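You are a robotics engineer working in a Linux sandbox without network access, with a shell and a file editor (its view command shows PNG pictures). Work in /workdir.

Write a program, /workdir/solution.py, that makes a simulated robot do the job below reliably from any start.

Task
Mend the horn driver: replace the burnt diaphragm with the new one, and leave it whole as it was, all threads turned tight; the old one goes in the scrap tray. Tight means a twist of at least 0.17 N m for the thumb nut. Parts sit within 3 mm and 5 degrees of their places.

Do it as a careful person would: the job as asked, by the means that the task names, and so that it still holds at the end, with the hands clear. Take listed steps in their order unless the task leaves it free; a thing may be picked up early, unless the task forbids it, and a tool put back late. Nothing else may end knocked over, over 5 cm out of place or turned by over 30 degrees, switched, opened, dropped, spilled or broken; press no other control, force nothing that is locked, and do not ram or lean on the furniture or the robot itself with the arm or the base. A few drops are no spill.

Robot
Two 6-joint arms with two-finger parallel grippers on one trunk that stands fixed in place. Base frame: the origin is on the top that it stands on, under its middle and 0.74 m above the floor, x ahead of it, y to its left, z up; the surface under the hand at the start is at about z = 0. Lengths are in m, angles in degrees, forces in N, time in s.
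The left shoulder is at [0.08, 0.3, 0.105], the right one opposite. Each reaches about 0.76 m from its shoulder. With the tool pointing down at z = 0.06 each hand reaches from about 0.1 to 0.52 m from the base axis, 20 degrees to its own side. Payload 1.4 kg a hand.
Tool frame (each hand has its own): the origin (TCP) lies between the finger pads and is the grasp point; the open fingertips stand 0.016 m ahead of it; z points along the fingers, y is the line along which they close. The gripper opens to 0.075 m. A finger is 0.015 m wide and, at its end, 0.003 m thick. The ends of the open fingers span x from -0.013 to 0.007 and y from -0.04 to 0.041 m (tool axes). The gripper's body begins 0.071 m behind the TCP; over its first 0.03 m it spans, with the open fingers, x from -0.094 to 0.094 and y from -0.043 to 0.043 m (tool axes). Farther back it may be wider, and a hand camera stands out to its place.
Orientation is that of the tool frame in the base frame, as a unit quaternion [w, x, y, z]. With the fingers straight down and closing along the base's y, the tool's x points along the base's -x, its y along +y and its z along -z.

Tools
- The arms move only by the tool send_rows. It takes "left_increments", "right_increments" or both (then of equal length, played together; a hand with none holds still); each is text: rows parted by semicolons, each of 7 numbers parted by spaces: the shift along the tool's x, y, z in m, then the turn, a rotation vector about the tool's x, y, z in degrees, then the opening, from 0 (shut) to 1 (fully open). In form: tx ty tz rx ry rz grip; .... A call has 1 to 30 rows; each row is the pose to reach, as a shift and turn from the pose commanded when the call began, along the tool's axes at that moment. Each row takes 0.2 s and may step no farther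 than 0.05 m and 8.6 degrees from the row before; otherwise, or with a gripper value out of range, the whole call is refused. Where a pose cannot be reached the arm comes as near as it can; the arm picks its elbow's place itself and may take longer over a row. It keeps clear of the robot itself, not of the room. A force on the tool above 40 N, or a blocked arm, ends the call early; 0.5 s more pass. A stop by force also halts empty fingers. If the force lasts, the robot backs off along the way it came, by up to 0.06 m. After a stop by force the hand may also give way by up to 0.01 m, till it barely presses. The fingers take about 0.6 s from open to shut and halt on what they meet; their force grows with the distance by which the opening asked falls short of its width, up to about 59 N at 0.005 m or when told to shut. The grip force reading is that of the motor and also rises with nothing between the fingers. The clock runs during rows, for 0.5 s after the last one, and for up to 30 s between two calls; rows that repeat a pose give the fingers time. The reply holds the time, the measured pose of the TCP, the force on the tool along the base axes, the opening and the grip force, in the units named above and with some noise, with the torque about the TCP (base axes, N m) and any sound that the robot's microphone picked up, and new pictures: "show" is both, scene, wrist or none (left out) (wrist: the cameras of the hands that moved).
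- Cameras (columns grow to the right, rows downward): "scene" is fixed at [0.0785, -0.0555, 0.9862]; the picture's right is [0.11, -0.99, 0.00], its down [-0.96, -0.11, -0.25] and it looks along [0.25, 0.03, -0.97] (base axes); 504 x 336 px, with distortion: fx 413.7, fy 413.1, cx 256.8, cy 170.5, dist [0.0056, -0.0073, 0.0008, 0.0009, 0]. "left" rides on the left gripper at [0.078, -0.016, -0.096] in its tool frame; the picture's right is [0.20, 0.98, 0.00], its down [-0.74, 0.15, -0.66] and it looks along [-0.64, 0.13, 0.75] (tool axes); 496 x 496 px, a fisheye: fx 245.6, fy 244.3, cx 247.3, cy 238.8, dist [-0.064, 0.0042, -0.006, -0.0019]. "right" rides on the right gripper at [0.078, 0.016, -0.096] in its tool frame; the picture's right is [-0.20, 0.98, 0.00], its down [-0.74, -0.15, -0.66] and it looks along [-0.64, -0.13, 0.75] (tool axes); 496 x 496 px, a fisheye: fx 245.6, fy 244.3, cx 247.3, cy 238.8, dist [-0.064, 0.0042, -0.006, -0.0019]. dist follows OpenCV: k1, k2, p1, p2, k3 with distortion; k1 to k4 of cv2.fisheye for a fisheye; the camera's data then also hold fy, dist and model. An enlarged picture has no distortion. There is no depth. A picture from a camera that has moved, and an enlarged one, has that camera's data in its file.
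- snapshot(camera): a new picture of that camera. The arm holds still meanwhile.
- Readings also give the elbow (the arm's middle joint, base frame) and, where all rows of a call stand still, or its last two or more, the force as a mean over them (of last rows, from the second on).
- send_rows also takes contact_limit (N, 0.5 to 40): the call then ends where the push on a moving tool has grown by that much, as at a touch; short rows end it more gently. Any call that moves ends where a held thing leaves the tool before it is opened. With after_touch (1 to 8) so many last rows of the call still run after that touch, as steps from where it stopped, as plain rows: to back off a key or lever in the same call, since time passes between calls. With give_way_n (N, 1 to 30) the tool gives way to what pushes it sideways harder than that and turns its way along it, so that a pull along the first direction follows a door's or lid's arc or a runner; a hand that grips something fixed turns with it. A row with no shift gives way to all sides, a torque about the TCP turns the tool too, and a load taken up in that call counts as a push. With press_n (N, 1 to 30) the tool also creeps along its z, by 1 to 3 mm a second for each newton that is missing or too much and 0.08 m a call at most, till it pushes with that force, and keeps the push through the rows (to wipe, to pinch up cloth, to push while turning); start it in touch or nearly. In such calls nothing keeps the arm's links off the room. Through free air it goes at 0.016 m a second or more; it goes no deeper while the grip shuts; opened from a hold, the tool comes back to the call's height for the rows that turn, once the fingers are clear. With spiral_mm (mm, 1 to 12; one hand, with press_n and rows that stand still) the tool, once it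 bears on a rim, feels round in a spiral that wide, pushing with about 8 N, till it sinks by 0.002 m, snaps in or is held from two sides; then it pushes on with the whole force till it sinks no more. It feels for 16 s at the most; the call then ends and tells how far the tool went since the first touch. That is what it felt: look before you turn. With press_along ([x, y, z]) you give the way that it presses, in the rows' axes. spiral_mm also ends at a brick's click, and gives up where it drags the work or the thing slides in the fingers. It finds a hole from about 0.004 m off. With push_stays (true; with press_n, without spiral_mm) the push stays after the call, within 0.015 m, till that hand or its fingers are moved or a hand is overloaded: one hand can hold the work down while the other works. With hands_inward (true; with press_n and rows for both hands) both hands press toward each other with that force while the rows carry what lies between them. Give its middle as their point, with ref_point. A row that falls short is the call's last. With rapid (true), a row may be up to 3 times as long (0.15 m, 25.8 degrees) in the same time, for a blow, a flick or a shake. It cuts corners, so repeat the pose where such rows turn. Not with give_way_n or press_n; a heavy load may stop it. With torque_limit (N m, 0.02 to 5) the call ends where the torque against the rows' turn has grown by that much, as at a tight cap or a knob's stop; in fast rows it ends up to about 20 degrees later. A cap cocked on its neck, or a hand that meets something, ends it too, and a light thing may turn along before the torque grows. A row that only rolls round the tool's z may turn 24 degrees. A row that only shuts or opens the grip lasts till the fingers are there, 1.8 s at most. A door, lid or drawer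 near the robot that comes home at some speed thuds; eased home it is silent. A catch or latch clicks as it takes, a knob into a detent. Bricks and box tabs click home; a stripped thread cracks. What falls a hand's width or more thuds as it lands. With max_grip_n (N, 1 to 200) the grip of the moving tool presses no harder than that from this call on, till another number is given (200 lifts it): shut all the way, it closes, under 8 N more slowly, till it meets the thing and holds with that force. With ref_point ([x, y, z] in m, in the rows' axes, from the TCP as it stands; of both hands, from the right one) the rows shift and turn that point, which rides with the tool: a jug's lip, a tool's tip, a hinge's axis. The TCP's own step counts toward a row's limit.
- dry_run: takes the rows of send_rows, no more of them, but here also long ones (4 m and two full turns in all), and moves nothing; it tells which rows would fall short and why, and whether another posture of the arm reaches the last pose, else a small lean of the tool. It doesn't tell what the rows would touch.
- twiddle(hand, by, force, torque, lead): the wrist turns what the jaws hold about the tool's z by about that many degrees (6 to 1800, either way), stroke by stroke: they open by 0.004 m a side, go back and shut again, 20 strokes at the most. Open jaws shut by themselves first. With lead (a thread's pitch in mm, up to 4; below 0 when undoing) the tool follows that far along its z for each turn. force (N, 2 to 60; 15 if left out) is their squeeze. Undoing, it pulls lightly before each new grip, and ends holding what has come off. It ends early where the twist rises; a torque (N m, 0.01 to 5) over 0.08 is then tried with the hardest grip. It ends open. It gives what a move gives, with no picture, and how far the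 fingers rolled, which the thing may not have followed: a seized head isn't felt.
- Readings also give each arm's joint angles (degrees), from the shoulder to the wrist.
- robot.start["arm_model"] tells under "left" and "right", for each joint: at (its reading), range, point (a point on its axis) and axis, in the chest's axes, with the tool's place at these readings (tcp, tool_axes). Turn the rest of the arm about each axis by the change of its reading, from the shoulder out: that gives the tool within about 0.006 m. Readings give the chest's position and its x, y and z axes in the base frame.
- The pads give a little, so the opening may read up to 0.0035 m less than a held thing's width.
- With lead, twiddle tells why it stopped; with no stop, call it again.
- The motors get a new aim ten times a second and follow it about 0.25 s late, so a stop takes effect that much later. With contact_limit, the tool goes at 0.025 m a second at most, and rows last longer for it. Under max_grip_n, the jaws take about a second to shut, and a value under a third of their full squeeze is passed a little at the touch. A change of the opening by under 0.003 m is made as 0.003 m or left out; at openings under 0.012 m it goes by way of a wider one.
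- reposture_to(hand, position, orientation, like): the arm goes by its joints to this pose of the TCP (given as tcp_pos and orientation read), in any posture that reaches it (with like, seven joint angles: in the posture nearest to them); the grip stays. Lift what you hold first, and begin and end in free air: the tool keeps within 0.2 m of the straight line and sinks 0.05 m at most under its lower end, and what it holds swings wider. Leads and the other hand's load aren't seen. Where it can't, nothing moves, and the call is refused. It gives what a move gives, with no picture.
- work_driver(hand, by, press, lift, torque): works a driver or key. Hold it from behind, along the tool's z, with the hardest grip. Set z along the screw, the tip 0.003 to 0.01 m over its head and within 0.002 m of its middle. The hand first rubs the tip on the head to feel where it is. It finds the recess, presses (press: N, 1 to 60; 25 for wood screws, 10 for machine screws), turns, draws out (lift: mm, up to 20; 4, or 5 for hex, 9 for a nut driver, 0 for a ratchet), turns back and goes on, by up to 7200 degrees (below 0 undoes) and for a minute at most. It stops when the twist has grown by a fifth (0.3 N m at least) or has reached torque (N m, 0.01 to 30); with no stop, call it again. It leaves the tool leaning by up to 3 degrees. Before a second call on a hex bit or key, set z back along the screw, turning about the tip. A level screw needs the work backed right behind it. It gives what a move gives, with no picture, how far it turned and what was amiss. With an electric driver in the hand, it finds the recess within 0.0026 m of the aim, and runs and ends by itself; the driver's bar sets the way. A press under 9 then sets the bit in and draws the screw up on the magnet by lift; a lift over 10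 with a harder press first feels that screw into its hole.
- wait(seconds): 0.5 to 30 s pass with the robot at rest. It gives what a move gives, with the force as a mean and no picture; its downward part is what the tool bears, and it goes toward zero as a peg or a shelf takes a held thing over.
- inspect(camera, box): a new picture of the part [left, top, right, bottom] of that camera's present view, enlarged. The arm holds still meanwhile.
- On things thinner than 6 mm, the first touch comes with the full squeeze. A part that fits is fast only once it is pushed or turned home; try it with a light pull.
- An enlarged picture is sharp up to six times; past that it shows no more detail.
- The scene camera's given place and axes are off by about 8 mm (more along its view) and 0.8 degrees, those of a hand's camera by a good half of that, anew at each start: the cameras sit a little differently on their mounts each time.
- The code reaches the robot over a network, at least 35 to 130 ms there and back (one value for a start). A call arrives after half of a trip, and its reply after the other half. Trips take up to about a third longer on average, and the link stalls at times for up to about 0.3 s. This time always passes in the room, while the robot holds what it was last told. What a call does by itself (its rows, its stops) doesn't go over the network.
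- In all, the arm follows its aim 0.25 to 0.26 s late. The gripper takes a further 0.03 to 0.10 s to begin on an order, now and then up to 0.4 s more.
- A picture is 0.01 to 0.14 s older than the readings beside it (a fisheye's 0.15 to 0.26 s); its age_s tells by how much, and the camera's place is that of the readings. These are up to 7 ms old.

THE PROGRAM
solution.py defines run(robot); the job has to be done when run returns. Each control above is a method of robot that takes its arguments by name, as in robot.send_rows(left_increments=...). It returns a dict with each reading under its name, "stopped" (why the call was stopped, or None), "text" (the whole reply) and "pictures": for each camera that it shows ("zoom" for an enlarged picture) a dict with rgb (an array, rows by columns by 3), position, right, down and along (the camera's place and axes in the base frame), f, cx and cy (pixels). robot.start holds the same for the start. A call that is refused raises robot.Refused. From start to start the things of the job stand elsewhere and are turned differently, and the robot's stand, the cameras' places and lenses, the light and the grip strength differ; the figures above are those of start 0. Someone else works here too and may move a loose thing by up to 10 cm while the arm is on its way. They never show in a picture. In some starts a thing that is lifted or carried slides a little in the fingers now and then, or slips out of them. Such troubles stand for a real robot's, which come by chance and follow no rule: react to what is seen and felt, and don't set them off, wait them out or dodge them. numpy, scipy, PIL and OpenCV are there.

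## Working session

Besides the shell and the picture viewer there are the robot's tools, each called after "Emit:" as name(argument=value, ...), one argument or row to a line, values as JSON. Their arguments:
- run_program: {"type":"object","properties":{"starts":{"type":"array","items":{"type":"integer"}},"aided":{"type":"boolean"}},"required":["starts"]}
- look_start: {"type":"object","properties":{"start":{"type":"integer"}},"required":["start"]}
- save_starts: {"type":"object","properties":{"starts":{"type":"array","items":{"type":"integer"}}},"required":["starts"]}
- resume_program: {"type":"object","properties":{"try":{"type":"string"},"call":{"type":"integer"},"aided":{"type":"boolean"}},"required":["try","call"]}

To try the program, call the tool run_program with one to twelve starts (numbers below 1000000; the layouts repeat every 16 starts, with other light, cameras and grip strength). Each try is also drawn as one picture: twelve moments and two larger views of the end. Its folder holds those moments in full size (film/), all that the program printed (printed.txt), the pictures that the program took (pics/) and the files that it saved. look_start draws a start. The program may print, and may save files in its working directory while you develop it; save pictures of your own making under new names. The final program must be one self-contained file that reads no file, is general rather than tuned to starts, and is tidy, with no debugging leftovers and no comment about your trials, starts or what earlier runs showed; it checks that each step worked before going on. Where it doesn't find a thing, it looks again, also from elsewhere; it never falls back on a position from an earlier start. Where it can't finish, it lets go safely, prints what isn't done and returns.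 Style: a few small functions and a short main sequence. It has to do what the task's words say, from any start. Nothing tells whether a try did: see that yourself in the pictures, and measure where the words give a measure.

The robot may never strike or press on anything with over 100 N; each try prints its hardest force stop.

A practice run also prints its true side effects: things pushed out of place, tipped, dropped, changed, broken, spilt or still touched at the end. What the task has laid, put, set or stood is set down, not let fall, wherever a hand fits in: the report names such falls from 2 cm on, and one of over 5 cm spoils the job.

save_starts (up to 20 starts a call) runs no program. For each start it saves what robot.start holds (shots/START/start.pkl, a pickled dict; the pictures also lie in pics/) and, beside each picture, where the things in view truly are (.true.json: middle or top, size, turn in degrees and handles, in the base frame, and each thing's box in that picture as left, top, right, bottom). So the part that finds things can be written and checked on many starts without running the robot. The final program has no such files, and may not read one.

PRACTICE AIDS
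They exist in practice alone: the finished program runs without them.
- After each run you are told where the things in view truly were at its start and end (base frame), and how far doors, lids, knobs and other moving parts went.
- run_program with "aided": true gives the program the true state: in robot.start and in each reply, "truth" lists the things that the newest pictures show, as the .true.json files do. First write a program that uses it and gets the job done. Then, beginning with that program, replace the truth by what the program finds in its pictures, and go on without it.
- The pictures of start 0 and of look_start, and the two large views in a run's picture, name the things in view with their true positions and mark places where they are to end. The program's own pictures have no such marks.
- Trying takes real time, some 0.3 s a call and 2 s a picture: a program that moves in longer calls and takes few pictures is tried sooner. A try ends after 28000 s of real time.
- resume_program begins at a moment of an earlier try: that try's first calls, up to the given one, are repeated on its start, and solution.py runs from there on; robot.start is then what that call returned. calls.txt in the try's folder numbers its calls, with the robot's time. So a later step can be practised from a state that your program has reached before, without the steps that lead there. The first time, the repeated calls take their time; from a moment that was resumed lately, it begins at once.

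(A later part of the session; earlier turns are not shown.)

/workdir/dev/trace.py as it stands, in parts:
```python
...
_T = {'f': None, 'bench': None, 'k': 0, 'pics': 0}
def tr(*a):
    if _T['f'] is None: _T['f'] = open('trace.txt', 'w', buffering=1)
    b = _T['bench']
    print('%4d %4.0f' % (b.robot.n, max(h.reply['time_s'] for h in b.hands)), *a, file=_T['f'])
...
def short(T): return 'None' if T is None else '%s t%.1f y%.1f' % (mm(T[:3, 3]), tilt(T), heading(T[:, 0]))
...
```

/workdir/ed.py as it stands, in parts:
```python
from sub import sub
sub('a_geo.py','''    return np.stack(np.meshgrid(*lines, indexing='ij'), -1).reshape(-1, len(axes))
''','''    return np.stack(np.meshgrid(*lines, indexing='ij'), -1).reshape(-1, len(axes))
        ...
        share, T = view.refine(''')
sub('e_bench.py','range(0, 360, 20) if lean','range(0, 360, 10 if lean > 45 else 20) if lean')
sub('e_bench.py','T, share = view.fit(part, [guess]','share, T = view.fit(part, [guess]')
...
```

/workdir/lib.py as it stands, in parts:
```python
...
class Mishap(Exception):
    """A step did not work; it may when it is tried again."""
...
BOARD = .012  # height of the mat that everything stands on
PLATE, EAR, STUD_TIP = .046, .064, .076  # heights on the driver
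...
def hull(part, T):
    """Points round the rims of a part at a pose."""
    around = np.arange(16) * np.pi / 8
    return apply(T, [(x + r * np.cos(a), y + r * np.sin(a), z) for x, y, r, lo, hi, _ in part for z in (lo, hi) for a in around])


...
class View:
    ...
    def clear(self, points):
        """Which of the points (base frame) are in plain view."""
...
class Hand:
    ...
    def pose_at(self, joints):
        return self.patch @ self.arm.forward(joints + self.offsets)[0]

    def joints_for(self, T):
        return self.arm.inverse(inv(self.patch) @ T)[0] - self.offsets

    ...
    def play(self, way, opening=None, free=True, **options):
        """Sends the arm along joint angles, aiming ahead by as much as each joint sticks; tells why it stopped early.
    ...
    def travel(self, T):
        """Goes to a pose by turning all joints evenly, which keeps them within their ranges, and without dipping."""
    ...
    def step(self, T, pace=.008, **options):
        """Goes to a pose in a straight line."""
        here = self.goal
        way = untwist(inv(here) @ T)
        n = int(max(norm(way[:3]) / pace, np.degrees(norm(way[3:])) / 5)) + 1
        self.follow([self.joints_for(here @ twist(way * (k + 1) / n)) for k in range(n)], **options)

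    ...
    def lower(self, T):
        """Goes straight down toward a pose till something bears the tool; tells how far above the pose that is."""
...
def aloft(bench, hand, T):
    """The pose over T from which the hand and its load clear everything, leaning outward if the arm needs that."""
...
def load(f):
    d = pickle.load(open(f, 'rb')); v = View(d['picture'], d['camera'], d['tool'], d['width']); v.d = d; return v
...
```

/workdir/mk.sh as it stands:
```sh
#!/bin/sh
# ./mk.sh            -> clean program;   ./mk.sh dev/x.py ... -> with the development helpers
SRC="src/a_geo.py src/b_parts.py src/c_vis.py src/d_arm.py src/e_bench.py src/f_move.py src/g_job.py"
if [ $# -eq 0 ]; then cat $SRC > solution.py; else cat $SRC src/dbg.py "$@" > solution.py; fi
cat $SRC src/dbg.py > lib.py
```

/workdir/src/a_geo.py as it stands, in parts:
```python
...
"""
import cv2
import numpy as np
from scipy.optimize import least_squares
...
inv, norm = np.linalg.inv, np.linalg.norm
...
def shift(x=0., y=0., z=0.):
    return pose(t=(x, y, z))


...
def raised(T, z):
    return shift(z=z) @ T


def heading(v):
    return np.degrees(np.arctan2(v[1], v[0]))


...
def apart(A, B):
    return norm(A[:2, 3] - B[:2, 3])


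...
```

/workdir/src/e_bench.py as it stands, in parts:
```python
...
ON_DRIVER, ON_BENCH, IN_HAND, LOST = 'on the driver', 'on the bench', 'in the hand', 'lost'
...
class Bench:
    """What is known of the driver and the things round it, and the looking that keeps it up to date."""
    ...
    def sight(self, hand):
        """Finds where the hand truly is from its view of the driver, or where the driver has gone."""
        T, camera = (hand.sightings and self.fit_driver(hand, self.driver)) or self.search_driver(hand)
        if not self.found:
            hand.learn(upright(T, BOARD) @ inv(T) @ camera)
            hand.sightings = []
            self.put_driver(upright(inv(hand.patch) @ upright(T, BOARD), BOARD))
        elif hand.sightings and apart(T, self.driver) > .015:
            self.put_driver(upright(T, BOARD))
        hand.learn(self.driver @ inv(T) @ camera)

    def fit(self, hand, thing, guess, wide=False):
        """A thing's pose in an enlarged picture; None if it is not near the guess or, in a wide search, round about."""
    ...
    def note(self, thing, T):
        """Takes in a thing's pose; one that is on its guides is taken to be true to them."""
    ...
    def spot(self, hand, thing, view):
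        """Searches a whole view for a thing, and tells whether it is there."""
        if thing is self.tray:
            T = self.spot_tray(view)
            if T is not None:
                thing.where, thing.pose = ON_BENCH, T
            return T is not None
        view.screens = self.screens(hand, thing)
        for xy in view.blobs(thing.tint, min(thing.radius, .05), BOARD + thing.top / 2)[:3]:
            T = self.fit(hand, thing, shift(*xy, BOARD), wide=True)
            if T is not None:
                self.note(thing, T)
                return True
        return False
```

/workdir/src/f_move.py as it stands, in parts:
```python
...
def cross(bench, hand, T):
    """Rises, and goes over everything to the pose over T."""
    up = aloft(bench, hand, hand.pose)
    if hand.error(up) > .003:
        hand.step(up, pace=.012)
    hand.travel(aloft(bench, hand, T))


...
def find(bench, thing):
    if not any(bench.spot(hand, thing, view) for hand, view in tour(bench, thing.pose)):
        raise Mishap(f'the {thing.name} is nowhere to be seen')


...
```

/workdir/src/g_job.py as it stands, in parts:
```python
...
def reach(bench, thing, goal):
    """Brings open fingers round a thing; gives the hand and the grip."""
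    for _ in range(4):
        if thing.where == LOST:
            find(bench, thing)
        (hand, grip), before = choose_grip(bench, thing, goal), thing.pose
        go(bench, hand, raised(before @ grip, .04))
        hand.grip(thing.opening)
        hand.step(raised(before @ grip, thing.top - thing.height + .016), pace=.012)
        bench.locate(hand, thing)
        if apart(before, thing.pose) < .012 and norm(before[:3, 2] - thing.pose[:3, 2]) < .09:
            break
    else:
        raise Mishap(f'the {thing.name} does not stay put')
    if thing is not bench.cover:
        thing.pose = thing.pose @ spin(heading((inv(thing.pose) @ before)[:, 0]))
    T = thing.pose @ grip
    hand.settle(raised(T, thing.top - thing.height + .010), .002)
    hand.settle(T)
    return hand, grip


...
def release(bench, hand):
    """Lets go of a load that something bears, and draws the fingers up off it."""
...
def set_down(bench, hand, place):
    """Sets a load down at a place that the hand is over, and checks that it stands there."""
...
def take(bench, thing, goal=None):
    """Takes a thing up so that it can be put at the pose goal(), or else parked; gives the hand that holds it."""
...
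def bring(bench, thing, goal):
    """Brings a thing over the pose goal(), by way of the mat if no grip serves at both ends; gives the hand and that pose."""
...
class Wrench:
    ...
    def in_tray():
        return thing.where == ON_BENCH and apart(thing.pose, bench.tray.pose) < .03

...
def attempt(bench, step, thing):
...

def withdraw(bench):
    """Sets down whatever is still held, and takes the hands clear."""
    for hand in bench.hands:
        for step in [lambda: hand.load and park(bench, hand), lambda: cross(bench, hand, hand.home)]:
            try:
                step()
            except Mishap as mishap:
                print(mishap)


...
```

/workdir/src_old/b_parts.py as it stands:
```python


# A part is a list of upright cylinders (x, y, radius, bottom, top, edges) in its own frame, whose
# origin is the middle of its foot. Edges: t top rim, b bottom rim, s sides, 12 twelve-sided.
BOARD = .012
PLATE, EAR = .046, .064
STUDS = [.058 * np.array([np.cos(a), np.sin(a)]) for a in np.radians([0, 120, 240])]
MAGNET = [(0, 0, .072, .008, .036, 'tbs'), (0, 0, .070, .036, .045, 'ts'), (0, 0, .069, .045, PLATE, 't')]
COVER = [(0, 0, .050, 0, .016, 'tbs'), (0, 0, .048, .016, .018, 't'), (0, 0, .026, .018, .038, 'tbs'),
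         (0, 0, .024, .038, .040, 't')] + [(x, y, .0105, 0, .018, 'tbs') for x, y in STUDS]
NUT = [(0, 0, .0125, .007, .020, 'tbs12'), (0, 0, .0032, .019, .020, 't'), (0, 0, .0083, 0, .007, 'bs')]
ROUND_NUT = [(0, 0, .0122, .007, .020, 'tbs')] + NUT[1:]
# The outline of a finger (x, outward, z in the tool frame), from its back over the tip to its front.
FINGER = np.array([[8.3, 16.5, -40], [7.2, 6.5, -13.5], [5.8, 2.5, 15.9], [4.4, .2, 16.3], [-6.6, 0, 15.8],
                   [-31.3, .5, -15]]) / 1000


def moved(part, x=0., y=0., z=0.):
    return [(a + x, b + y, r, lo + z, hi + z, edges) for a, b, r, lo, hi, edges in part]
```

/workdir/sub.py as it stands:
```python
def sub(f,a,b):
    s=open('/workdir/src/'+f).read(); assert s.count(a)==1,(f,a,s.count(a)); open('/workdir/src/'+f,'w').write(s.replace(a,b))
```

```bash
cd /workdir && cat > ed1.py <<'EOF'
from sub import sub
sub('e_bench.py','''        """Searches a whole view for a thing, and tells whether it is there."""''','''        """Searches a whole view for a thing, on the bench and on the driver, and tells whether it is there."""''')
sub('e_bench.py','''        for xy in view.blobs(thing.tint, min(thing.radius, .05), BOARD + thing.top / 2)[:3]:
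            T = self.fit(hand, thing, shift(*xy, BOARD), wide=True)
            if T is not None:
                self.note(thing, T)
                return True
        return False
''','''        for level, within in ((BOARD, 1), (BOARD + PLATE + .004, .075), (BOARD + EAR + .006, .075)):
            blobs = view.blobs(thing.tint, min(thing.radius, .05), level + thing.top / 2)[:3]
            for xy in blobs[norm(blobs - self.driver[:2, 3], axis=1) < within]:
                T = self.fit(hand, thing, shift(*xy, level), wide=True)
                if T is not None:
                    self.note(thing, T)
                    return True
        return False
''')
sub('e_bench.py','''        elif hand.sightings and apart(T, self.driver) > .015:''','''        elif hand.sightings and (apart(T, self.driver) > .01 or abs(heading((inv(self.driver) @ T)[:, 0])) > 4):''')
s=open('src/g_job.py').read()
a=s.index('def withdraw(')
s=s[:a]+'''def let_down(bench, hand):
    """Sets a load down where it is, on whatever lies under it."""
    hand.lower(raised(hand.pose, BOARD - hull(hand.load.part, hand.pose @ hand.held)[:, 2].min()))
    release(bench, hand)


def withdraw(bench):
    """Sets down whatever is still held, and takes the hands clear."""
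    for hand in bench.hands:
        for put_down in (park, let_down):
            with suppress(Mishap):
                if hand.load:
                    put_down(bench, hand)
        with suppress(Mishap):
            cross(bench, hand, hand.home)


def run(robot):
    bench = Bench(robot)
    steps = [('find the driver, the new diaphragm and the tray', survey, None)]
    steps += [(f'take off the {thing.name}', take_off, thing) for thing in (*bench.nuts, bench.cover)]
    steps += [('scrap the burnt diaphragm', scrap, bench.old)]
    steps += [(f'put on the {thing.name}', put_on, thing) for thing in (bench.new, bench.cover)]
    steps += [(f'tighten the {nut.name}', screw_on, nut) for nut in bench.nuts]
    steps += [('see that the burnt diaphragm is still in the tray', scrap, bench.old)]
    with suppress(Mishap):
        while steps:
            attempt(bench, *steps[0][1:])
            steps.pop(0)
    withdraw(bench)
    print('Not done: ' + '; '.join(step[0] for step in steps) if steps else 'The driver is mended.')
'''
open('src/g_job.py','w').write(s)
sub('a_geo.py','import cv2\n','from contextlib import suppress\n\nimport cv2\n')
sub('g_job.py','''    if thing.where == LOST:
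        find(bench, thing)
    if not in_tray():
        take(bench, thing, goal)
        find(bench, bench.tray)
        set_down(bench, *bring(bench, thing, goal))
    find(bench, bench.tray)
    if not in_tray():
''','''    if thing.where in (LOST, ON_BENCH):
        find(bench, thing)
        find(bench, bench.tray)
    if not in_tray():
        take(bench, thing, goal)
        find(bench, bench.tray)
        set_down(bench, *bring(bench, thing, goal))
        find(bench, bench.tray)
    if not in_tray():
''')
EOF
python3 ed1.py; sed -n '/^def scrap/,/^def check/p' src/g_job.py; grep -n "def tour" -A22 src/f_move.py | head -30
```

```text
def scrap(bench, thing):
    def goal():
        return raised(bench.tray.pose, TRAY_FLOOR)

    def in_tray():
        return thing.where == ON_BENCH and apart(thing.pose, bench.tray.pose) < .03

    if thing.where in (LOST, ON_BENCH):
        find(bench, thing)
        find(bench, bench.tray)
    if not in_tray():
        take(bench, thing, goal)
        find(bench, bench.tray)
        set_down(bench, *bring(bench, thing, goal))
        find(bench, bench.tray)
    if not in_tray():
        raise Mishap(f'the {thing.name} is not in the tray')


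def check_seated(bench, hand, thing):
40:def tour(bench, near=None):
41-    """Takes the hands from one lookout to the next, the nearest to a pose first, and gives the view from each."""
42-    stops = [(hand, shift(x, y, .15)) for hand in bench.hands for x, y in LOOKOUTS[hand.side]]
43-    for hand, stop in stops if near is None else sorted(stops, key=lambda s: apart(s[1], near)):
44-        go(bench, hand, grasp(stop[:3, 3], hand.arm.bearing(stop), 8))
45-        if hand.load is None and hand.opening < WIDEST - .003:
46-            hand.grip(WIDEST)
47-        if hand.mount_share < .87 and hand.load is None:
48-            hand.calibrate()
49-        if not hand.sightings:
50-            try:
51-                bench.sight(hand)
52-            except Mishap:
53-                continue
54-        yield hand, bench.overview(hand)
55-
56-
57-def find(bench, thing):
58-    if not any(bench.spot(hand, thing, view) for hand, view in tour(bench, thing.pose)):
59-        raise Mishap(f'the {thing.name} is nowhere to be seen')
60-
61-
62-def ease(bench, hand, thing, place, grip):
```

```bash
cd /workdir && cat > dev/x_drop.py <<'EOF'

MODE = 'lift'
_take, _go, _dropped = take, go, set()
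def _drop(bench, hand):
    thing = hand.load
    if _T['k'] in _dropped: return
    _dropped.add(_T['k'])
    tr(' DROP', thing.name, short(hand.pose @ hand.held))
    hand.play([hand.aim], hand.width + .004, free=False)
    hand.play([hand.aim], thing.width - .006, free=False)
    raise Mishap('test drop')
def take(bench, thing, goal=None):
    hand = _take(bench, thing, goal)
    if MODE == 'lift': _drop(bench, hand)
    return hand
def go(bench, hand, T):
    if MODE == 'way' and hand.load and _T['k'] not in _dropped:
        up = aloft(bench, hand, hand.pose); hand.step(up, pace=.012)
        end = aloft(bench, hand, T); f = (.618 * (_T['k'] + hand.reply['time_s'])) % 1
        hand.travel(hand.pose_at(hand.aim + f * (hand.joints_for(end) - hand.aim)))
        _drop(bench, hand)
    _go(bench, hand, T)
EOF
./mk.sh dev/trace.py dev/x_drop.py; python3 -c "import solution"
```

```text
(no output)
```

Emit:
run_program(
  starts=[16,19,22],
)

```text
start 16: the program ran to its end; ended at 1013 s after 714 calls; force stops 0; side effects: none; picture: runs/037_start16/film.png
truly, at the start (base frame, m): horn driver magnet middle [0.3, 0.004, 0.05], turned -85.0 degrees; new diaphragm middle [0.147, 0.128, 0.023], turned 25.0 degrees; back cover middle [0.309, 0.005, 0.078], turned -85.0 degrees; thumb nut middle [0.358, 0.009, 0.086], turned -85.0 degrees; thumb nut middle [0.267, 0.052, 0.086], turned -85.0 degrees; thumb nut middle [0.276, -0.048, 0.086], turned -85.0 degrees; scrap top [0.33, -0.245, 0.016], turned -90.0 degrees; orange band t-shirt middle [0.394, 0.395, 0.039], its own corners (two of the hem, then the upper outer ends) [[0.396, 0.325, 0.001], [0.362, 0.404, 0.002], [0.491, 0.406, 0.001], [0.324, 0.337, 0.001]], the middle of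 its top edge [0.452, 0.468, 0.009], 17% lying open; scrap tray middle [0.33, -0.245, 0.025], turned -90.0 degrees; yellow patch lead middle [0.391, -0.395, 0.003]; yellow patch plug middle [0.257, -0.381, 0.007], turned -101.0 degrees; green patch lead middle [0.391, -0.46, 0.003]; yellow patch plug middle [0.257, -0.409, 0.007], turned -167.0 degrees; green patch plug middle [0.257, -0.446, 0.007], turned -127.0 degrees; green patch plug middle [0.257, -0.474, 0.007], turned -100.0 degrees; horn driver leaflet middle [0.599, -0.14, 0.133], turned -101.0 degrees
truly, at the end (base frame, m): horn driver magnet middle [0.3, 0.004, 0.05], turned -85.0 degrees; back cover middle [0.31, 0.005, 0.078], turned -85.0 degrees; thumb nut middle [0.311, 0.19, 0.022], turned -42.0 degrees; thumb nut middle [0.055, -0.019, 0.012], turned 127.0 degrees; thumb nut middle [0.305, -0.127, 0.024], turned -141.0 degrees; burnt diaphragm middle [0.33, -0.247, 0.027], turned -128.0 degrees; scrap top [0.33, -0.245, 0.016], turned -90.0 degrees; scrap tray middle [0.33, -0.245, 0.025], turned -90.0 degrees; orange band t-shirt middle [0.394, 0.395, 0.039], its own corners (two of the hem, then the upper outer ends) [[0.396, 0.325, 0.001], [0.362, 0.404, 0.002], [0.491, 0.406, 0.001], [0.324, 0.337, 0.001]], the middle of its top edge [0.452, 0.468, 0.009], 17% lying open; yellow patch plug middle [0.257, -0.381, 0.007], turned -101.0 degrees; yellow patch plug middle [0.257, -0.409, 0.007], turned -167.0 degrees; yellow patch lead middle [0.391, -0.395, 0.003]; green patch plug middle [0.257, -0.446, 0.007], turned -127.0 degrees; green patch plug middle [0.257, -0.474, 0.007], turned -100.0 degrees; green patch lead middle [0.391, -0.46, 0.003]; driver board middle [0.27, -0.01, 0.006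], turned -90.0 degrees
test drop; trying again
test drop; trying again
test drop; trying again
test drop; trying again
test drop; trying again
test drop; trying again
test drop; trying again
the thumb nut 1 is not where it was; trying again
the thumb nut 1 is not where it was; trying again
test drop; trying again
the thumb nut 1 is not where it was; trying again
the thumb nut 1 is not where it was; trying again
something is in the way of the thumb nut 1; giving up
Not done: tighten the thumb nut 1; tighten the thumb nut 2; tighten the thumb nut 3; see that the burnt diaphragm is still in the tray

start 19: the program ran to its end; ended at 297 s after 227 calls; force stops 0; side effects: none; picture: runs/037_start19/film.png
truly, at the start (base frame, m): horn driver magnet middle [0.325, -0.057, 0.05], turned -110.0 degrees; new diaphragm middle [0.107, 0.147, 0.019], turned -135.0 degrees; back cover middle [0.334, -0.061, 0.078], turned -110.0 degrees; thumb nut middle [0.379, -0.078, 0.086], turned -110.0 degrees; thumb nut middle [0.315, 0.0, 0.086], turned -110.0 degrees; thumb nut middle [0.28, -0.094, 0.086], turned -110.0 degrees; scrap top [0.33, -0.245, 0.016], turned -90.0 degrees; orange band t-shirt middle [0.394, 0.395, 0.04], its own corners (two of the hem, then the upper outer ends) [[0.396, 0.325, 0.001], [0.362, 0.404, 0.002], [0.491, 0.406, 0.001], [0.324, 0.337, 0.001]], the middle of its top edge [0.451, 0.468, 0.009], 16% lying open; scrap tray middle [0.33, -0.245, 0.025], turned -90.0 degrees; yellow patch lead middle [0.391, -0.395, 0.003]; yellow patch plug middle [0.257, -0.381, 0.007], turned -101.0 degrees; green patch lead middle [0.391, -0.46, 0.003]; yellow patch plug middle [0.257, -0.409, 0.007], turned -167.0 degrees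; green patch plug middle [0.257, -0.446, 0.007], turned -127.0 degrees; green patch plug middle [0.257, -0.474, 0.007], turned -100.0 degrees; horn driver leaflet middle [0.608, -0.048, 0.133], turned -107.0 degrees
truly, at the end (base frame, m): horn driver magnet middle [0.325, -0.058, 0.05], turned -111.0 degrees; new diaphragm middle [0.107, 0.147, 0.019], turned -135.0 degrees; back cover middle [0.334, -0.061, 0.078], turned -111.0 degrees; thumb nut middle [0.352, -0.174, 0.024], turned -145.0 degrees; thumb nut middle [0.315, 0.0, 0.086], turned -112.0 degrees; thumb nut middle [0.28, -0.094, 0.086], turned -110.0 degrees; scrap top [0.329, -0.249, 0.016], turned -91.0 degrees; scrap tray middle [0.329, -0.249, 0.025], turned -91.0 degrees; yellow patch plug middle [0.257, -0.381, 0.007], turned -101.0 degrees; yellow patch plug middle [0.257, -0.409, 0.007], turned -167.0 degrees; orange band t-shirt middle [0.394, 0.395, 0.04], its own corners (two of the hem, then the upper outer ends) [[0.396, 0.325, 0.001], [0.362, 0.404, 0.002], [0.491, 0.406, 0.001], [0.324, 0.337, 0.001]], the middle of its top edge [0.451, 0.468, 0.009], 16% lying open; green patch plug middle [0.257, -0.446, 0.007], turned -127.0 degrees; yellow patch lead middle [0.391, -0.395, 0.003]; green patch plug middle [0.257, -0.474, 0.007], turned -100.0 degrees; green patch lead middle [0.391, -0.46, 0.003]; blue patch lead middle [0.05, -0.465, 0.003]
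test drop; trying again
the thumb nut 1 does not come loose; trying again
the thumb nut 1 does not come loose; trying again
the thumb nut 1 does not come loose; trying again
the thumb nut 1 does not come loose; trying again
the thumb nut 1 does not come loose; giving up
Not done: take off the thumb nut 1; take off the thumb nut 2; take off the thumb nut 3; take off the back cover; scrap the burnt diaphragm; put on the new diaphragm; put on the back cover; tighten the thumb nut 1; tighten the thumb nut 2; tighten the thumb nut 3; see that the burnt diaphragm is still in the tray

start 22: the program ran to its end; ended at 1933 s after 1131 calls; force stops 0; side effects: none; picture: runs/037_start22/film.png
truly, at the start (base frame, m): horn driver magnet middle [0.282, -0.036, 0.05], turned -66.0 degrees; new diaphragm middle [0.145, 0.136, 0.017], turned 12.0 degrees; back cover middle [0.291, -0.032, 0.078], turned -66.0 degrees; thumb nut middle [0.335, -0.013, 0.086], turned -66.0 degrees; thumb nut middle [0.236, -0.001, 0.086], turned -66.0 degrees; thumb nut middle [0.276, -0.094, 0.086], turned -66.0 degrees; scrap top [0.38, -0.245, 0.016], turned -90.0 degrees; scrap tray middle [0.38, -0.245, 0.025], turned -90.0 degrees; orange band t-shirt middle [0.444, 0.395, 0.04], its own corners (two of the hem, then the upper outer ends) [[0.446, 0.325, 0.001], [0.412, 0.404, 0.002], [0.541, 0.406, 0.001], [0.374, 0.337, 0.001]], the middle of its top edge [0.501, 0.468, 0.009], 16% lying open; yellow patch lead middle [0.441, -0.395, 0.003]; yellow patch plug middle [0.307, -0.381, 0.007], turned -101.0 degrees; yellow patch plug middle [0.307, -0.409, 0.007], turned -167.0 degrees; green patch plug middle [0.307, -0.446, 0.007], turned -127.0 degrees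; green patch lead middle [0.441, -0.46, 0.003]; green patch plug middle [0.307, -0.474, 0.007], turned -100.0 degrees; horn driver leaflet middle [0.603, -0.088, 0.133], turned -96.0 degrees
truly, at the end (base frame, m): horn driver magnet middle [0.282, -0.036, 0.05], turned -66.0 degrees; new diaphragm middle [0.384, -0.25, 0.027], turned -34.0 degrees; back cover middle [0.289, -0.032, 0.078], turned -66.0 degrees; thumb nut middle [0.335, -0.012, 0.086], turned -86.0 degrees; thumb nut middle [0.235, -0.001, 0.086], turned -133.0 degrees; thumb nut middle [0.128, -0.266, 0.01], turned 125.0 degrees; scrap top [0.38, -0.245, 0.016], turned -90.0 degrees; yellow patch plug middle [0.307, -0.381, 0.007], turned -101.0 degrees; scrap tray middle [0.38, -0.245, 0.025], turned -90.0 degrees; yellow patch plug middle [0.307, -0.409, 0.007], turned -167.0 degrees; green patch plug middle [0.307, -0.446, 0.007], turned -127.0 degrees; orange band t-shirt middle [0.444, 0.395, 0.04], its own corners (two of the hem, then the upper outer ends) [[0.446, 0.325, 0.001], [0.412, 0.404, 0.002], [0.541, 0.406, 0.001], [0.374, 0.337, 0.001]], the middle of its top edge [0.501, 0.468, 0.009], 16% lying open; green patch plug middle [0.307, -0.474, 0.007], turned -100.0 degrees; yellow patch lead middle [0.441, -0.395, 0.003]; green patch lead middle [0.441, -0.46, 0.003]; blue patch lead middle [0.1, -0.465, 0.003]
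test drop; trying again
test drop; trying again
test drop; trying again
test drop; trying again
test drop; trying again
the new diaphragm is not where it was; trying again
test drop; trying again
test drop; trying again
test drop; trying again
test drop; trying again
the thumb nut 3 is not where it was; trying again
the thumb nut 3 is not where it was; trying again
the thumb nut 3 is not where it was; trying again
the thumb nut 3 is not where it was; trying again
the thumb nut 3 is not where it was; trying again
no hand can take the thumb nut 3; giving up
Not done: tighten the thumb nut 3; see that the burnt diaphragm is still in the tray
```

```bash
cd /workdir && sed -n '/STEP 6/,/STEP 8/p' runs/037_start22/trace.txt | grep -v "grip\|held\|cal " | cut -c1-140 | head -60; grep "new diaphragm" runs/037_start22/trace.txt | head -3| cut -c1-140
```

```text
 330  567 == STEP 6 scrap burnt diaphragm
 330  567  plan burnt diaphragm r turn 0 lean 0 [282.3 -36.5 58.0] t0.0 y24.8
 336  576   sight r f148 0.72 [1.6 -1.0 -0.2] [-0.33  0.04 -0.1 ]
 337  576   fit burnt diaphragm on the driver f149 0.96 d[0.1 0.2 -0.1] [282.4 -36.3 57.9] t0.1 y24.8
 337  576   note burnt diaphragm on the driver [282.3 -36.5 58.0] t0.0 y24.8
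 344  583   pull True 78.1: 82.5/-1
 347  586   fit burnt diaphragm in the hand f150 0.81 d[1.5 -0.6 -0.9] [283.9 -37.6 74.6] t0.5 y25.0
 347  586  DROP burnt diaphragm [283.9 -37.6 74.6] t0.5 y25.0
 349  588  MISHAP test drop
 354  594  RECOVERED l [276.8 301.2 160.4] F[ 1.  -1.2  0.4] Tz0.00 w74.8  r [284.8 -38.2 94.6] F[ 0.4  0.4 -0.3] Tz-0.01 w52.1 
 361  599   fit burnt diaphragm lost f152 0.65 d[0.2 15.4 2.0] [146.2 123.4 14.0] t13.6 y-160.4
 361  599   note burnt diaphragm on the bench [146.2 123.4 14.0] t13.6 y-160.4
 365  604   tray [390.0 -248.0 12.0] t0.0 y90.0
 365  604  plan burnt diaphragm r turn -25 lean 0 [146.2 123.4 14.0] t13.6 y-160.4
 370  615   fit burnt diaphragm on the bench f153 0.95 d[-3.7 10.4 -2.8] [142.5 133.8 11.3] t12.9 y-160.4
 370  615   note burnt diaphragm on the bench [142.5 133.8 11.3] t12.9 y-160.4
 374  621   pull True 31.8: 36.2/-1
 377  623   fit burnt diaphragm in the hand f154 0.81 d[1.0 0.8 0.3] [142.9 137.1 30.6] t13.3 y-161.0
 381  633   tray None
 384  637   tray [390.0 -250.0 12.0] t0.0 y90.0
 385  640  set_down [390.0 -250.0 16.0] t0.0 y154.7
 388  643   fit burnt diaphragm in the hand f155 0.97 d[-0.0 -0.1 0.0] [389.1 -251.2 46.7] t0.3 y155.0
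 393  648   lower -3.2 from [0.3 -0.2 8.8] to [0.3 0.1 -3.2] r [388.8 -249.8 32.0] F[1.8 0.4 7.6] Tz0.04 w56.4 
 395  650   note burnt diaphragm on the bench [390.3 -249.8 12.8] t0.0 y154.6
 398  653   fit burnt diaphragm on the bench f156 0.96 d[-0.4 -0.3 0.7] [389.9 -250.2 13.6] t0.7 y154.6
 398  653   note burnt diaphragm on the bench [389.9 -250.2 13.6] t0.0 y154.6
 404  658   tray [390.0 -248.0 12.0] t0.0 y90.0
 404  658 == CP 6 call 404
 404  658 == STEP 7 put_on new diaphragm
 404  658  plan new diaphragm l turn -0 lean 0 [143.4 132.2 6.5] t14.0 y160.3
 410  668   fit new diaphragm on the bench f157 0.02 None
 411  668   fit new diaphragm on the bench f159 0.04 None
 411  668  MISHAP the new diaphragm is not where it was
 417  675  RECOVERED l [137.4 133.0 50.1] F[-0.1  0.5  0. ] Tz0.03 w74.8  r [276.7 -301.2 160.5] F[0.8 0.7 1.8] Tz-0.03 w75.1 
 422  680   fit new diaphragm lost f161 0.42 None
 423  680   fit new diaphragm lost f162 0.97 d[17.9 -25.2 -5.4] [283.9 -37.2 56.6] t0.3 y0.0
 423  680   note new diaphragm on the driver [282.3 -36.5 58.0] t0.0 y24.8
 423  680  plan new diaphragm r turn 0 lean 0 [282.3 -36.5 58.0] t0.0 y24.8
 429  691   sight r f164 0.64 [-1.3 0.4 0.0] [ 0.41 -0.23  0.24]
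 430  691   fit new diaphragm on the driver f165 0.97 d[0.5 0.0 -0.5] [282.8 -36.4 57.5] t0.4 y24.8
 430  691   note new diaphragm on the driver [282.3 -36.5 58.0] t0.0 y24.8
 434  697   pull True 75.4: 79.2/-1
 437  699   fit new diaphragm in the hand f166 0.82 d[0.9 0.4 1.4] [281.2 -37.6 71.0] t0.4 y24.9
 437  699  DROP new diaphragm [281.2 -37.6 71.0] t0.4 y24.9
 439  702  MISHAP test drop
 444  707  RECOVERED l [279.5 300.4 162.9] F[-2.  -1.3 -0.3] Tz-0.02 w74.8  r [280.9 -38.2 91.8] F[-0.6 -0.7 -1.2] Tz-0.01 w52.4 
 451  712   fit new diaphragm lost f168 0.09 None
 452  712   fit new diaphragm lost f170 0.13 None
 453  712   fit new diaphragm lost f172 0.17 None
 454  712   fit new diaphragm lost f173 0.97 d[6.2 12.3 -4.6] [284.2 -35.7 57.4] t0.4 y-0.0
 454  712   note new diaphragm on the driver [282.3 -36.5 58.0] t0.0 y24.8
 454  712  plan new diaphragm r turn 0 lean 0 [282.3 -36.5 58.0] t0.0 y24.8
 459  720   sight r f175 0.75 [1.1 -0.3 -0.1] [-0.44  0.23 -0.51]
 460  720   fit new diaphragm on the driver f176 0.97 d[0.1 0.2 -0.1] [282.3 -36.2 57.9] t0.1 y24.8
 460  720   note new diaphragm on the driver [282.3 -36.5 58.0] t0.0 y24.8
 464  725   pull True 75.8: 82.1/-1
 467  728   fit new diaphragm in the hand f177 0.80 d[0.8 1.0 1.4] [283.3 -34.7 75.1] t0.1 y24.8
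 471  731   sight r f178 0.68 [-0.2 0.3 -0.8] [ 0.08  0.06 -0.03]
 472  731   fit new diaphragm in the hand f179 0.86 d[0.0 -0.0 -0.1] [282.1 -37.2 99.6] t0.3 y24.7
 477  736   sight r f180 0.68 [0.4 0.2 0.7] [-0.1  -0.15  0.04]
  14   16   fit new diaphragm lost f10 0.29 None
  15   16   fit new diaphragm lost f12 0.33 None
  16   16   fit new diaphragm lost f14 0.95 d[9.4 -7.8 -5.5] [143.4 132.2 6.5] t14.0 y160.3
```

```bash
cd /workdir && sed -n '/DROP/,$p' runs/037_start19/trace.txt | grep -v "held\|cal " | cut -c1-150 | head -40
```

```text
  90  145  DROP thumb nut 1 [387.0 -86.6 110.5] t1.2 y85.6
  92  147  MISHAP test drop
  97  152  RECOVERED l [276.3 300.0 160.7] F[ 1.8 -1.   0.2] Tz0.03 w75.0  r [387.4 -86.0 131.9] F[ 0.8 -0.3 -1.3] Tz0.02 w17.6 
  99  158   grip 75 r [369.4 -101.7 163.9] F[ 1.7  0.4 -0.7] Tz0.03 w74.8 
 103  159   fit thumb nut 1 lost f22 0.26 None
 104  159   fit thumb nut 1 lost f27 0.23 None
 105  159   fit thumb nut 1 lost f30 0.18 None
 106  159   fit thumb nut 1 lost f34 0.50 d[3.8 12.6 9.8] [329.8 0.6 91.8] t47.2 y-86.3
 106  159   note thumb nut 1 on the bench [329.8 0.6 91.8] t47.2 y-86.3
 106  159  plan thumb nut 1 r turn 23 lean 11 [329.8 0.6 91.8] t47.2 y-86.3
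 108  171   grip 42 r [325.1 -15.9 155.0] F[ 0.8 -0.1  0. ] Tz-0.01 w41.7 
 111  173   fit thumb nut 1 on the bench f37 0.18 None
 112  173   fit thumb nut 1 on the bench f38 0.98 d[0.8 1.5 -14.3] [330.7 2.0 77.5] t0.5 y-80.8
 112  173   note thumb nut 1 on the bench [330.7 2.0 77.5] t0.0 y-80.8
 112  173  plan thumb nut 1 l turn 0 lean 8 [330.7 2.0 77.5] t0.0 y-80.8
 115  186   grip 42 l [328.5 4.4 141.4] F[ 0.3  0.6 -0.6] Tz-0.01 w42.0 
 118  188   fit thumb nut 1 on the bench f42 0.88 d[0.1 -1.3 0.2] [330.8 0.8 77.7] t0.1 y-81.9
 118  188   note thumb nut 1 on the bench [330.8 0.8 77.7] t0.0 y-81.9
 120  190   grip 18 l [329.7 1.1 101.6] F[ 1.5 -1.   0.1] Tz0.08 w22.7 
 128  198   pull False 101.6: 101.7/-5 101.9/-5 101.7/-7 101.9/-10 102.3/-9 102.1/-12 102.1/-13 101.6/2
 128  198  MISHAP the thumb nut 1 does not come loose
 134  204  RECOVERED l [329.1 0.9 101.5] F[ 0.7 -0.8 -0.4] Tz-0.03 w34.6  r [278.9 -299.4 159.1] F[1.8 0.  0.8] Tz0.06 w53.8 
 134  204  plan thumb nut 1 l turn 0 lean 8 [330.8 0.8 77.7] t0.0 y-80.8
 137  207   grip 42 l [329.0 2.0 140.3] F[-0.6  1.6 -0.8] Tz0.04 w41.6 
 140  209   fit thumb nut 1 on the bench f43 0.89 d[-0.1 -0.7 -0.2] [330.7 0.0 77.5] t0.1 y-82.2
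 140  209   note thumb nut 1 on the bench [330.7 0.0 77.5] t0.0 y-82.2
 144  214   grip 18 l [329.5 1.3 99.9] F[ 0.2 -0.5  0.3] Tz0.08 w22.7 
 152  220   pull False 99.9: 99.9/-4 100.0/-6 100.4/-7 100.5/-9 100.3/-10 101.0/-10 101.1/-12 100.2/1
 152  220  MISHAP the thumb nut 1 does not come loose
 158  227  RECOVERED l [329.7 1.3 100.3] F[ 0.5 -0.3  0.4] Tz-0.02 w34.6  r [277.4 -299.8 160.2] F[ 0.5  0.  -0.2] Tz0.02 w65.7 
 158  227  plan thumb nut 1 l turn 0 lean 8 [330.7 0.0 77.5] t0.0 y-80.8
 161  230   grip 42 l [330.3 0.9 139.7] F[-0.3  1.8 -0.7] Tz0.03 w41.6 
 164  232   fit thumb nut 1 on the bench f44 0.88 d[0.3 0.7 0.1] [331.0 0.7 77.6] t0.0 y-82.6
 164  232   note thumb nut 1 on the bench [331.0 0.7 77.6] t0.0 y-82.6
 166  235   grip 18 l [329.3 1.4 98.4] F[ 1.3 -1.1 -0.3] Tz0.04 w22.8 
 174  242   pull False 98.4: 98.6/-4 98.7/-4 99.0/-6 99.1/-8 99.3/-10 99.4/-10 99.5/-12 98.6/2
 174  242  MISHAP the thumb nut 1 does not come loose
 180  248  RECOVERED l [329.3 1.3 98.7] F[-0.4  1.2  0.1] Tz0.00 w34.9  r [276.5 -299.8 159.7] F[0.7 0.5 0.3] Tz0.01 w74.8 
 180  248  plan thumb nut 1 l turn 0 lean 8 [331.0 0.7 77.6] t0.0 y-80.8
 183  251   grip 42 l [329.0 1.2 139.4] F[-1.2  1.3 -1.2] Tz-0.02 w41.9 
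```

```bash
cd /workdir && ls && wc -l src/*.py && cat mk.sh res.sh && ls dev runs | head -120
```

```text
dev
ed.py
ed1.py
hough.py
lib.py
mk.sh
mont.py
o1.txt
o2.txt
pics
res.sh
rows.pkl
runs
shots
solution.py
src
src_old
start0
sub.py
summ.py
t1.py
t10.py
t11.py
t12.py
t13.py
t14.py
t15.py
t2.py
t20.py
t21.py
t22.py
t23.py
t24.py
t25.py
t26.py
t27.py
t28.py
t29.py
t3.py
t30.py
t31.py
t4.py
t40.py
t41.py
t42.py
t43.py
t44.py
t45.py
t46.py
t47.py
t48.py
t49.py
t5.py
t50.py
t51.py
t52.py
t53.py
t54.py
t55.py
t56.py
t57.py
t58.py
t59.py
t6.py
t60.py
t7.py
t8.py
t9.py
tab.py
v
wide_set.pkl
  100 src/a_geo.py
   57 src/b_parts.py
  201 src/c_vis.py
  213 src/d_arm.py
   61 src/dbg.py
  192 src/e_bench.py
  160 src/f_move.py
  363 src/g_job.py
 1347 total
#!/bin/sh
# ./mk.sh            -> clean program;   ./mk.sh dev/x.py ... -> with the development helpers
SRC="src/a_geo.py src/b_parts.py src/c_vis.py src/d_arm.py src/e_bench.py src/f_move.py src/g_job.py"
if [ $# -eq 0 ]; then cat $SRC > solution.py; else cat $SRC src/dbg.py "$@" > solution.py; fi
cat $SRC src/dbg.py > lib.py
#!/bin/sh
# ./res.sh RUN K [STOP] [dev files]: build a solution that resumes RUN after step K
R=$1; K=$2; S=${3:-None}; shift; shift; [ $# -gt 0 ] && shift
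./mk.sh dev/trace.py "$@"
sed -i "s/^RESUME = None/RESUME = ('$R', $K)/; s/^STOP = None/STOP = $S/" solution.py
grep "== CP $K " runs/$R/trace.txt
dev:
base.py
common.py
e1.py
e10.py
e11.py
e12.py
e13.py
e14.py
e2.py
e3.py
e4.py
e5.py
e6.py
e7.py
e8.py
e9.py
kin.py
res.py
s1.py
trace.py
vis.py
x_creep.py
x_drop.py
x_free.py
x_lay.py
x_spiral.py
x_wig.py

runs:
002_start0
003_start0
004_start0
005_start0
007_start0
008_start0
008_start10
008_start5
009_start0
010_start0
011_start0
012_start0
013_start0
014_start0
015_start0
016_start0
017_start0
018_start0
018_start5
019_start0
020_start0
021_start1
021_start10
021_start11
021_start12
021_start2
021_start3
021_start4
021_start5
021_start6
021_start7
021_start8
021_start9
022_start0
022_start10
023_start0
024_start0
025_start0
026_start0
027_start0
028_start0
029_start0
030_start0
030_start1
030_start2
030_start3
030_start4
030_start5
031_start10
031_start11
031_start12
031_start13
031_start14
031_start15
031_start5
031_start6
031_start7
031_start8
031_start9
032_start9
033_start9
034_start11
034_start15
034_start9
035_start11
036_start11
037_start16
037_start19
037_start22
```

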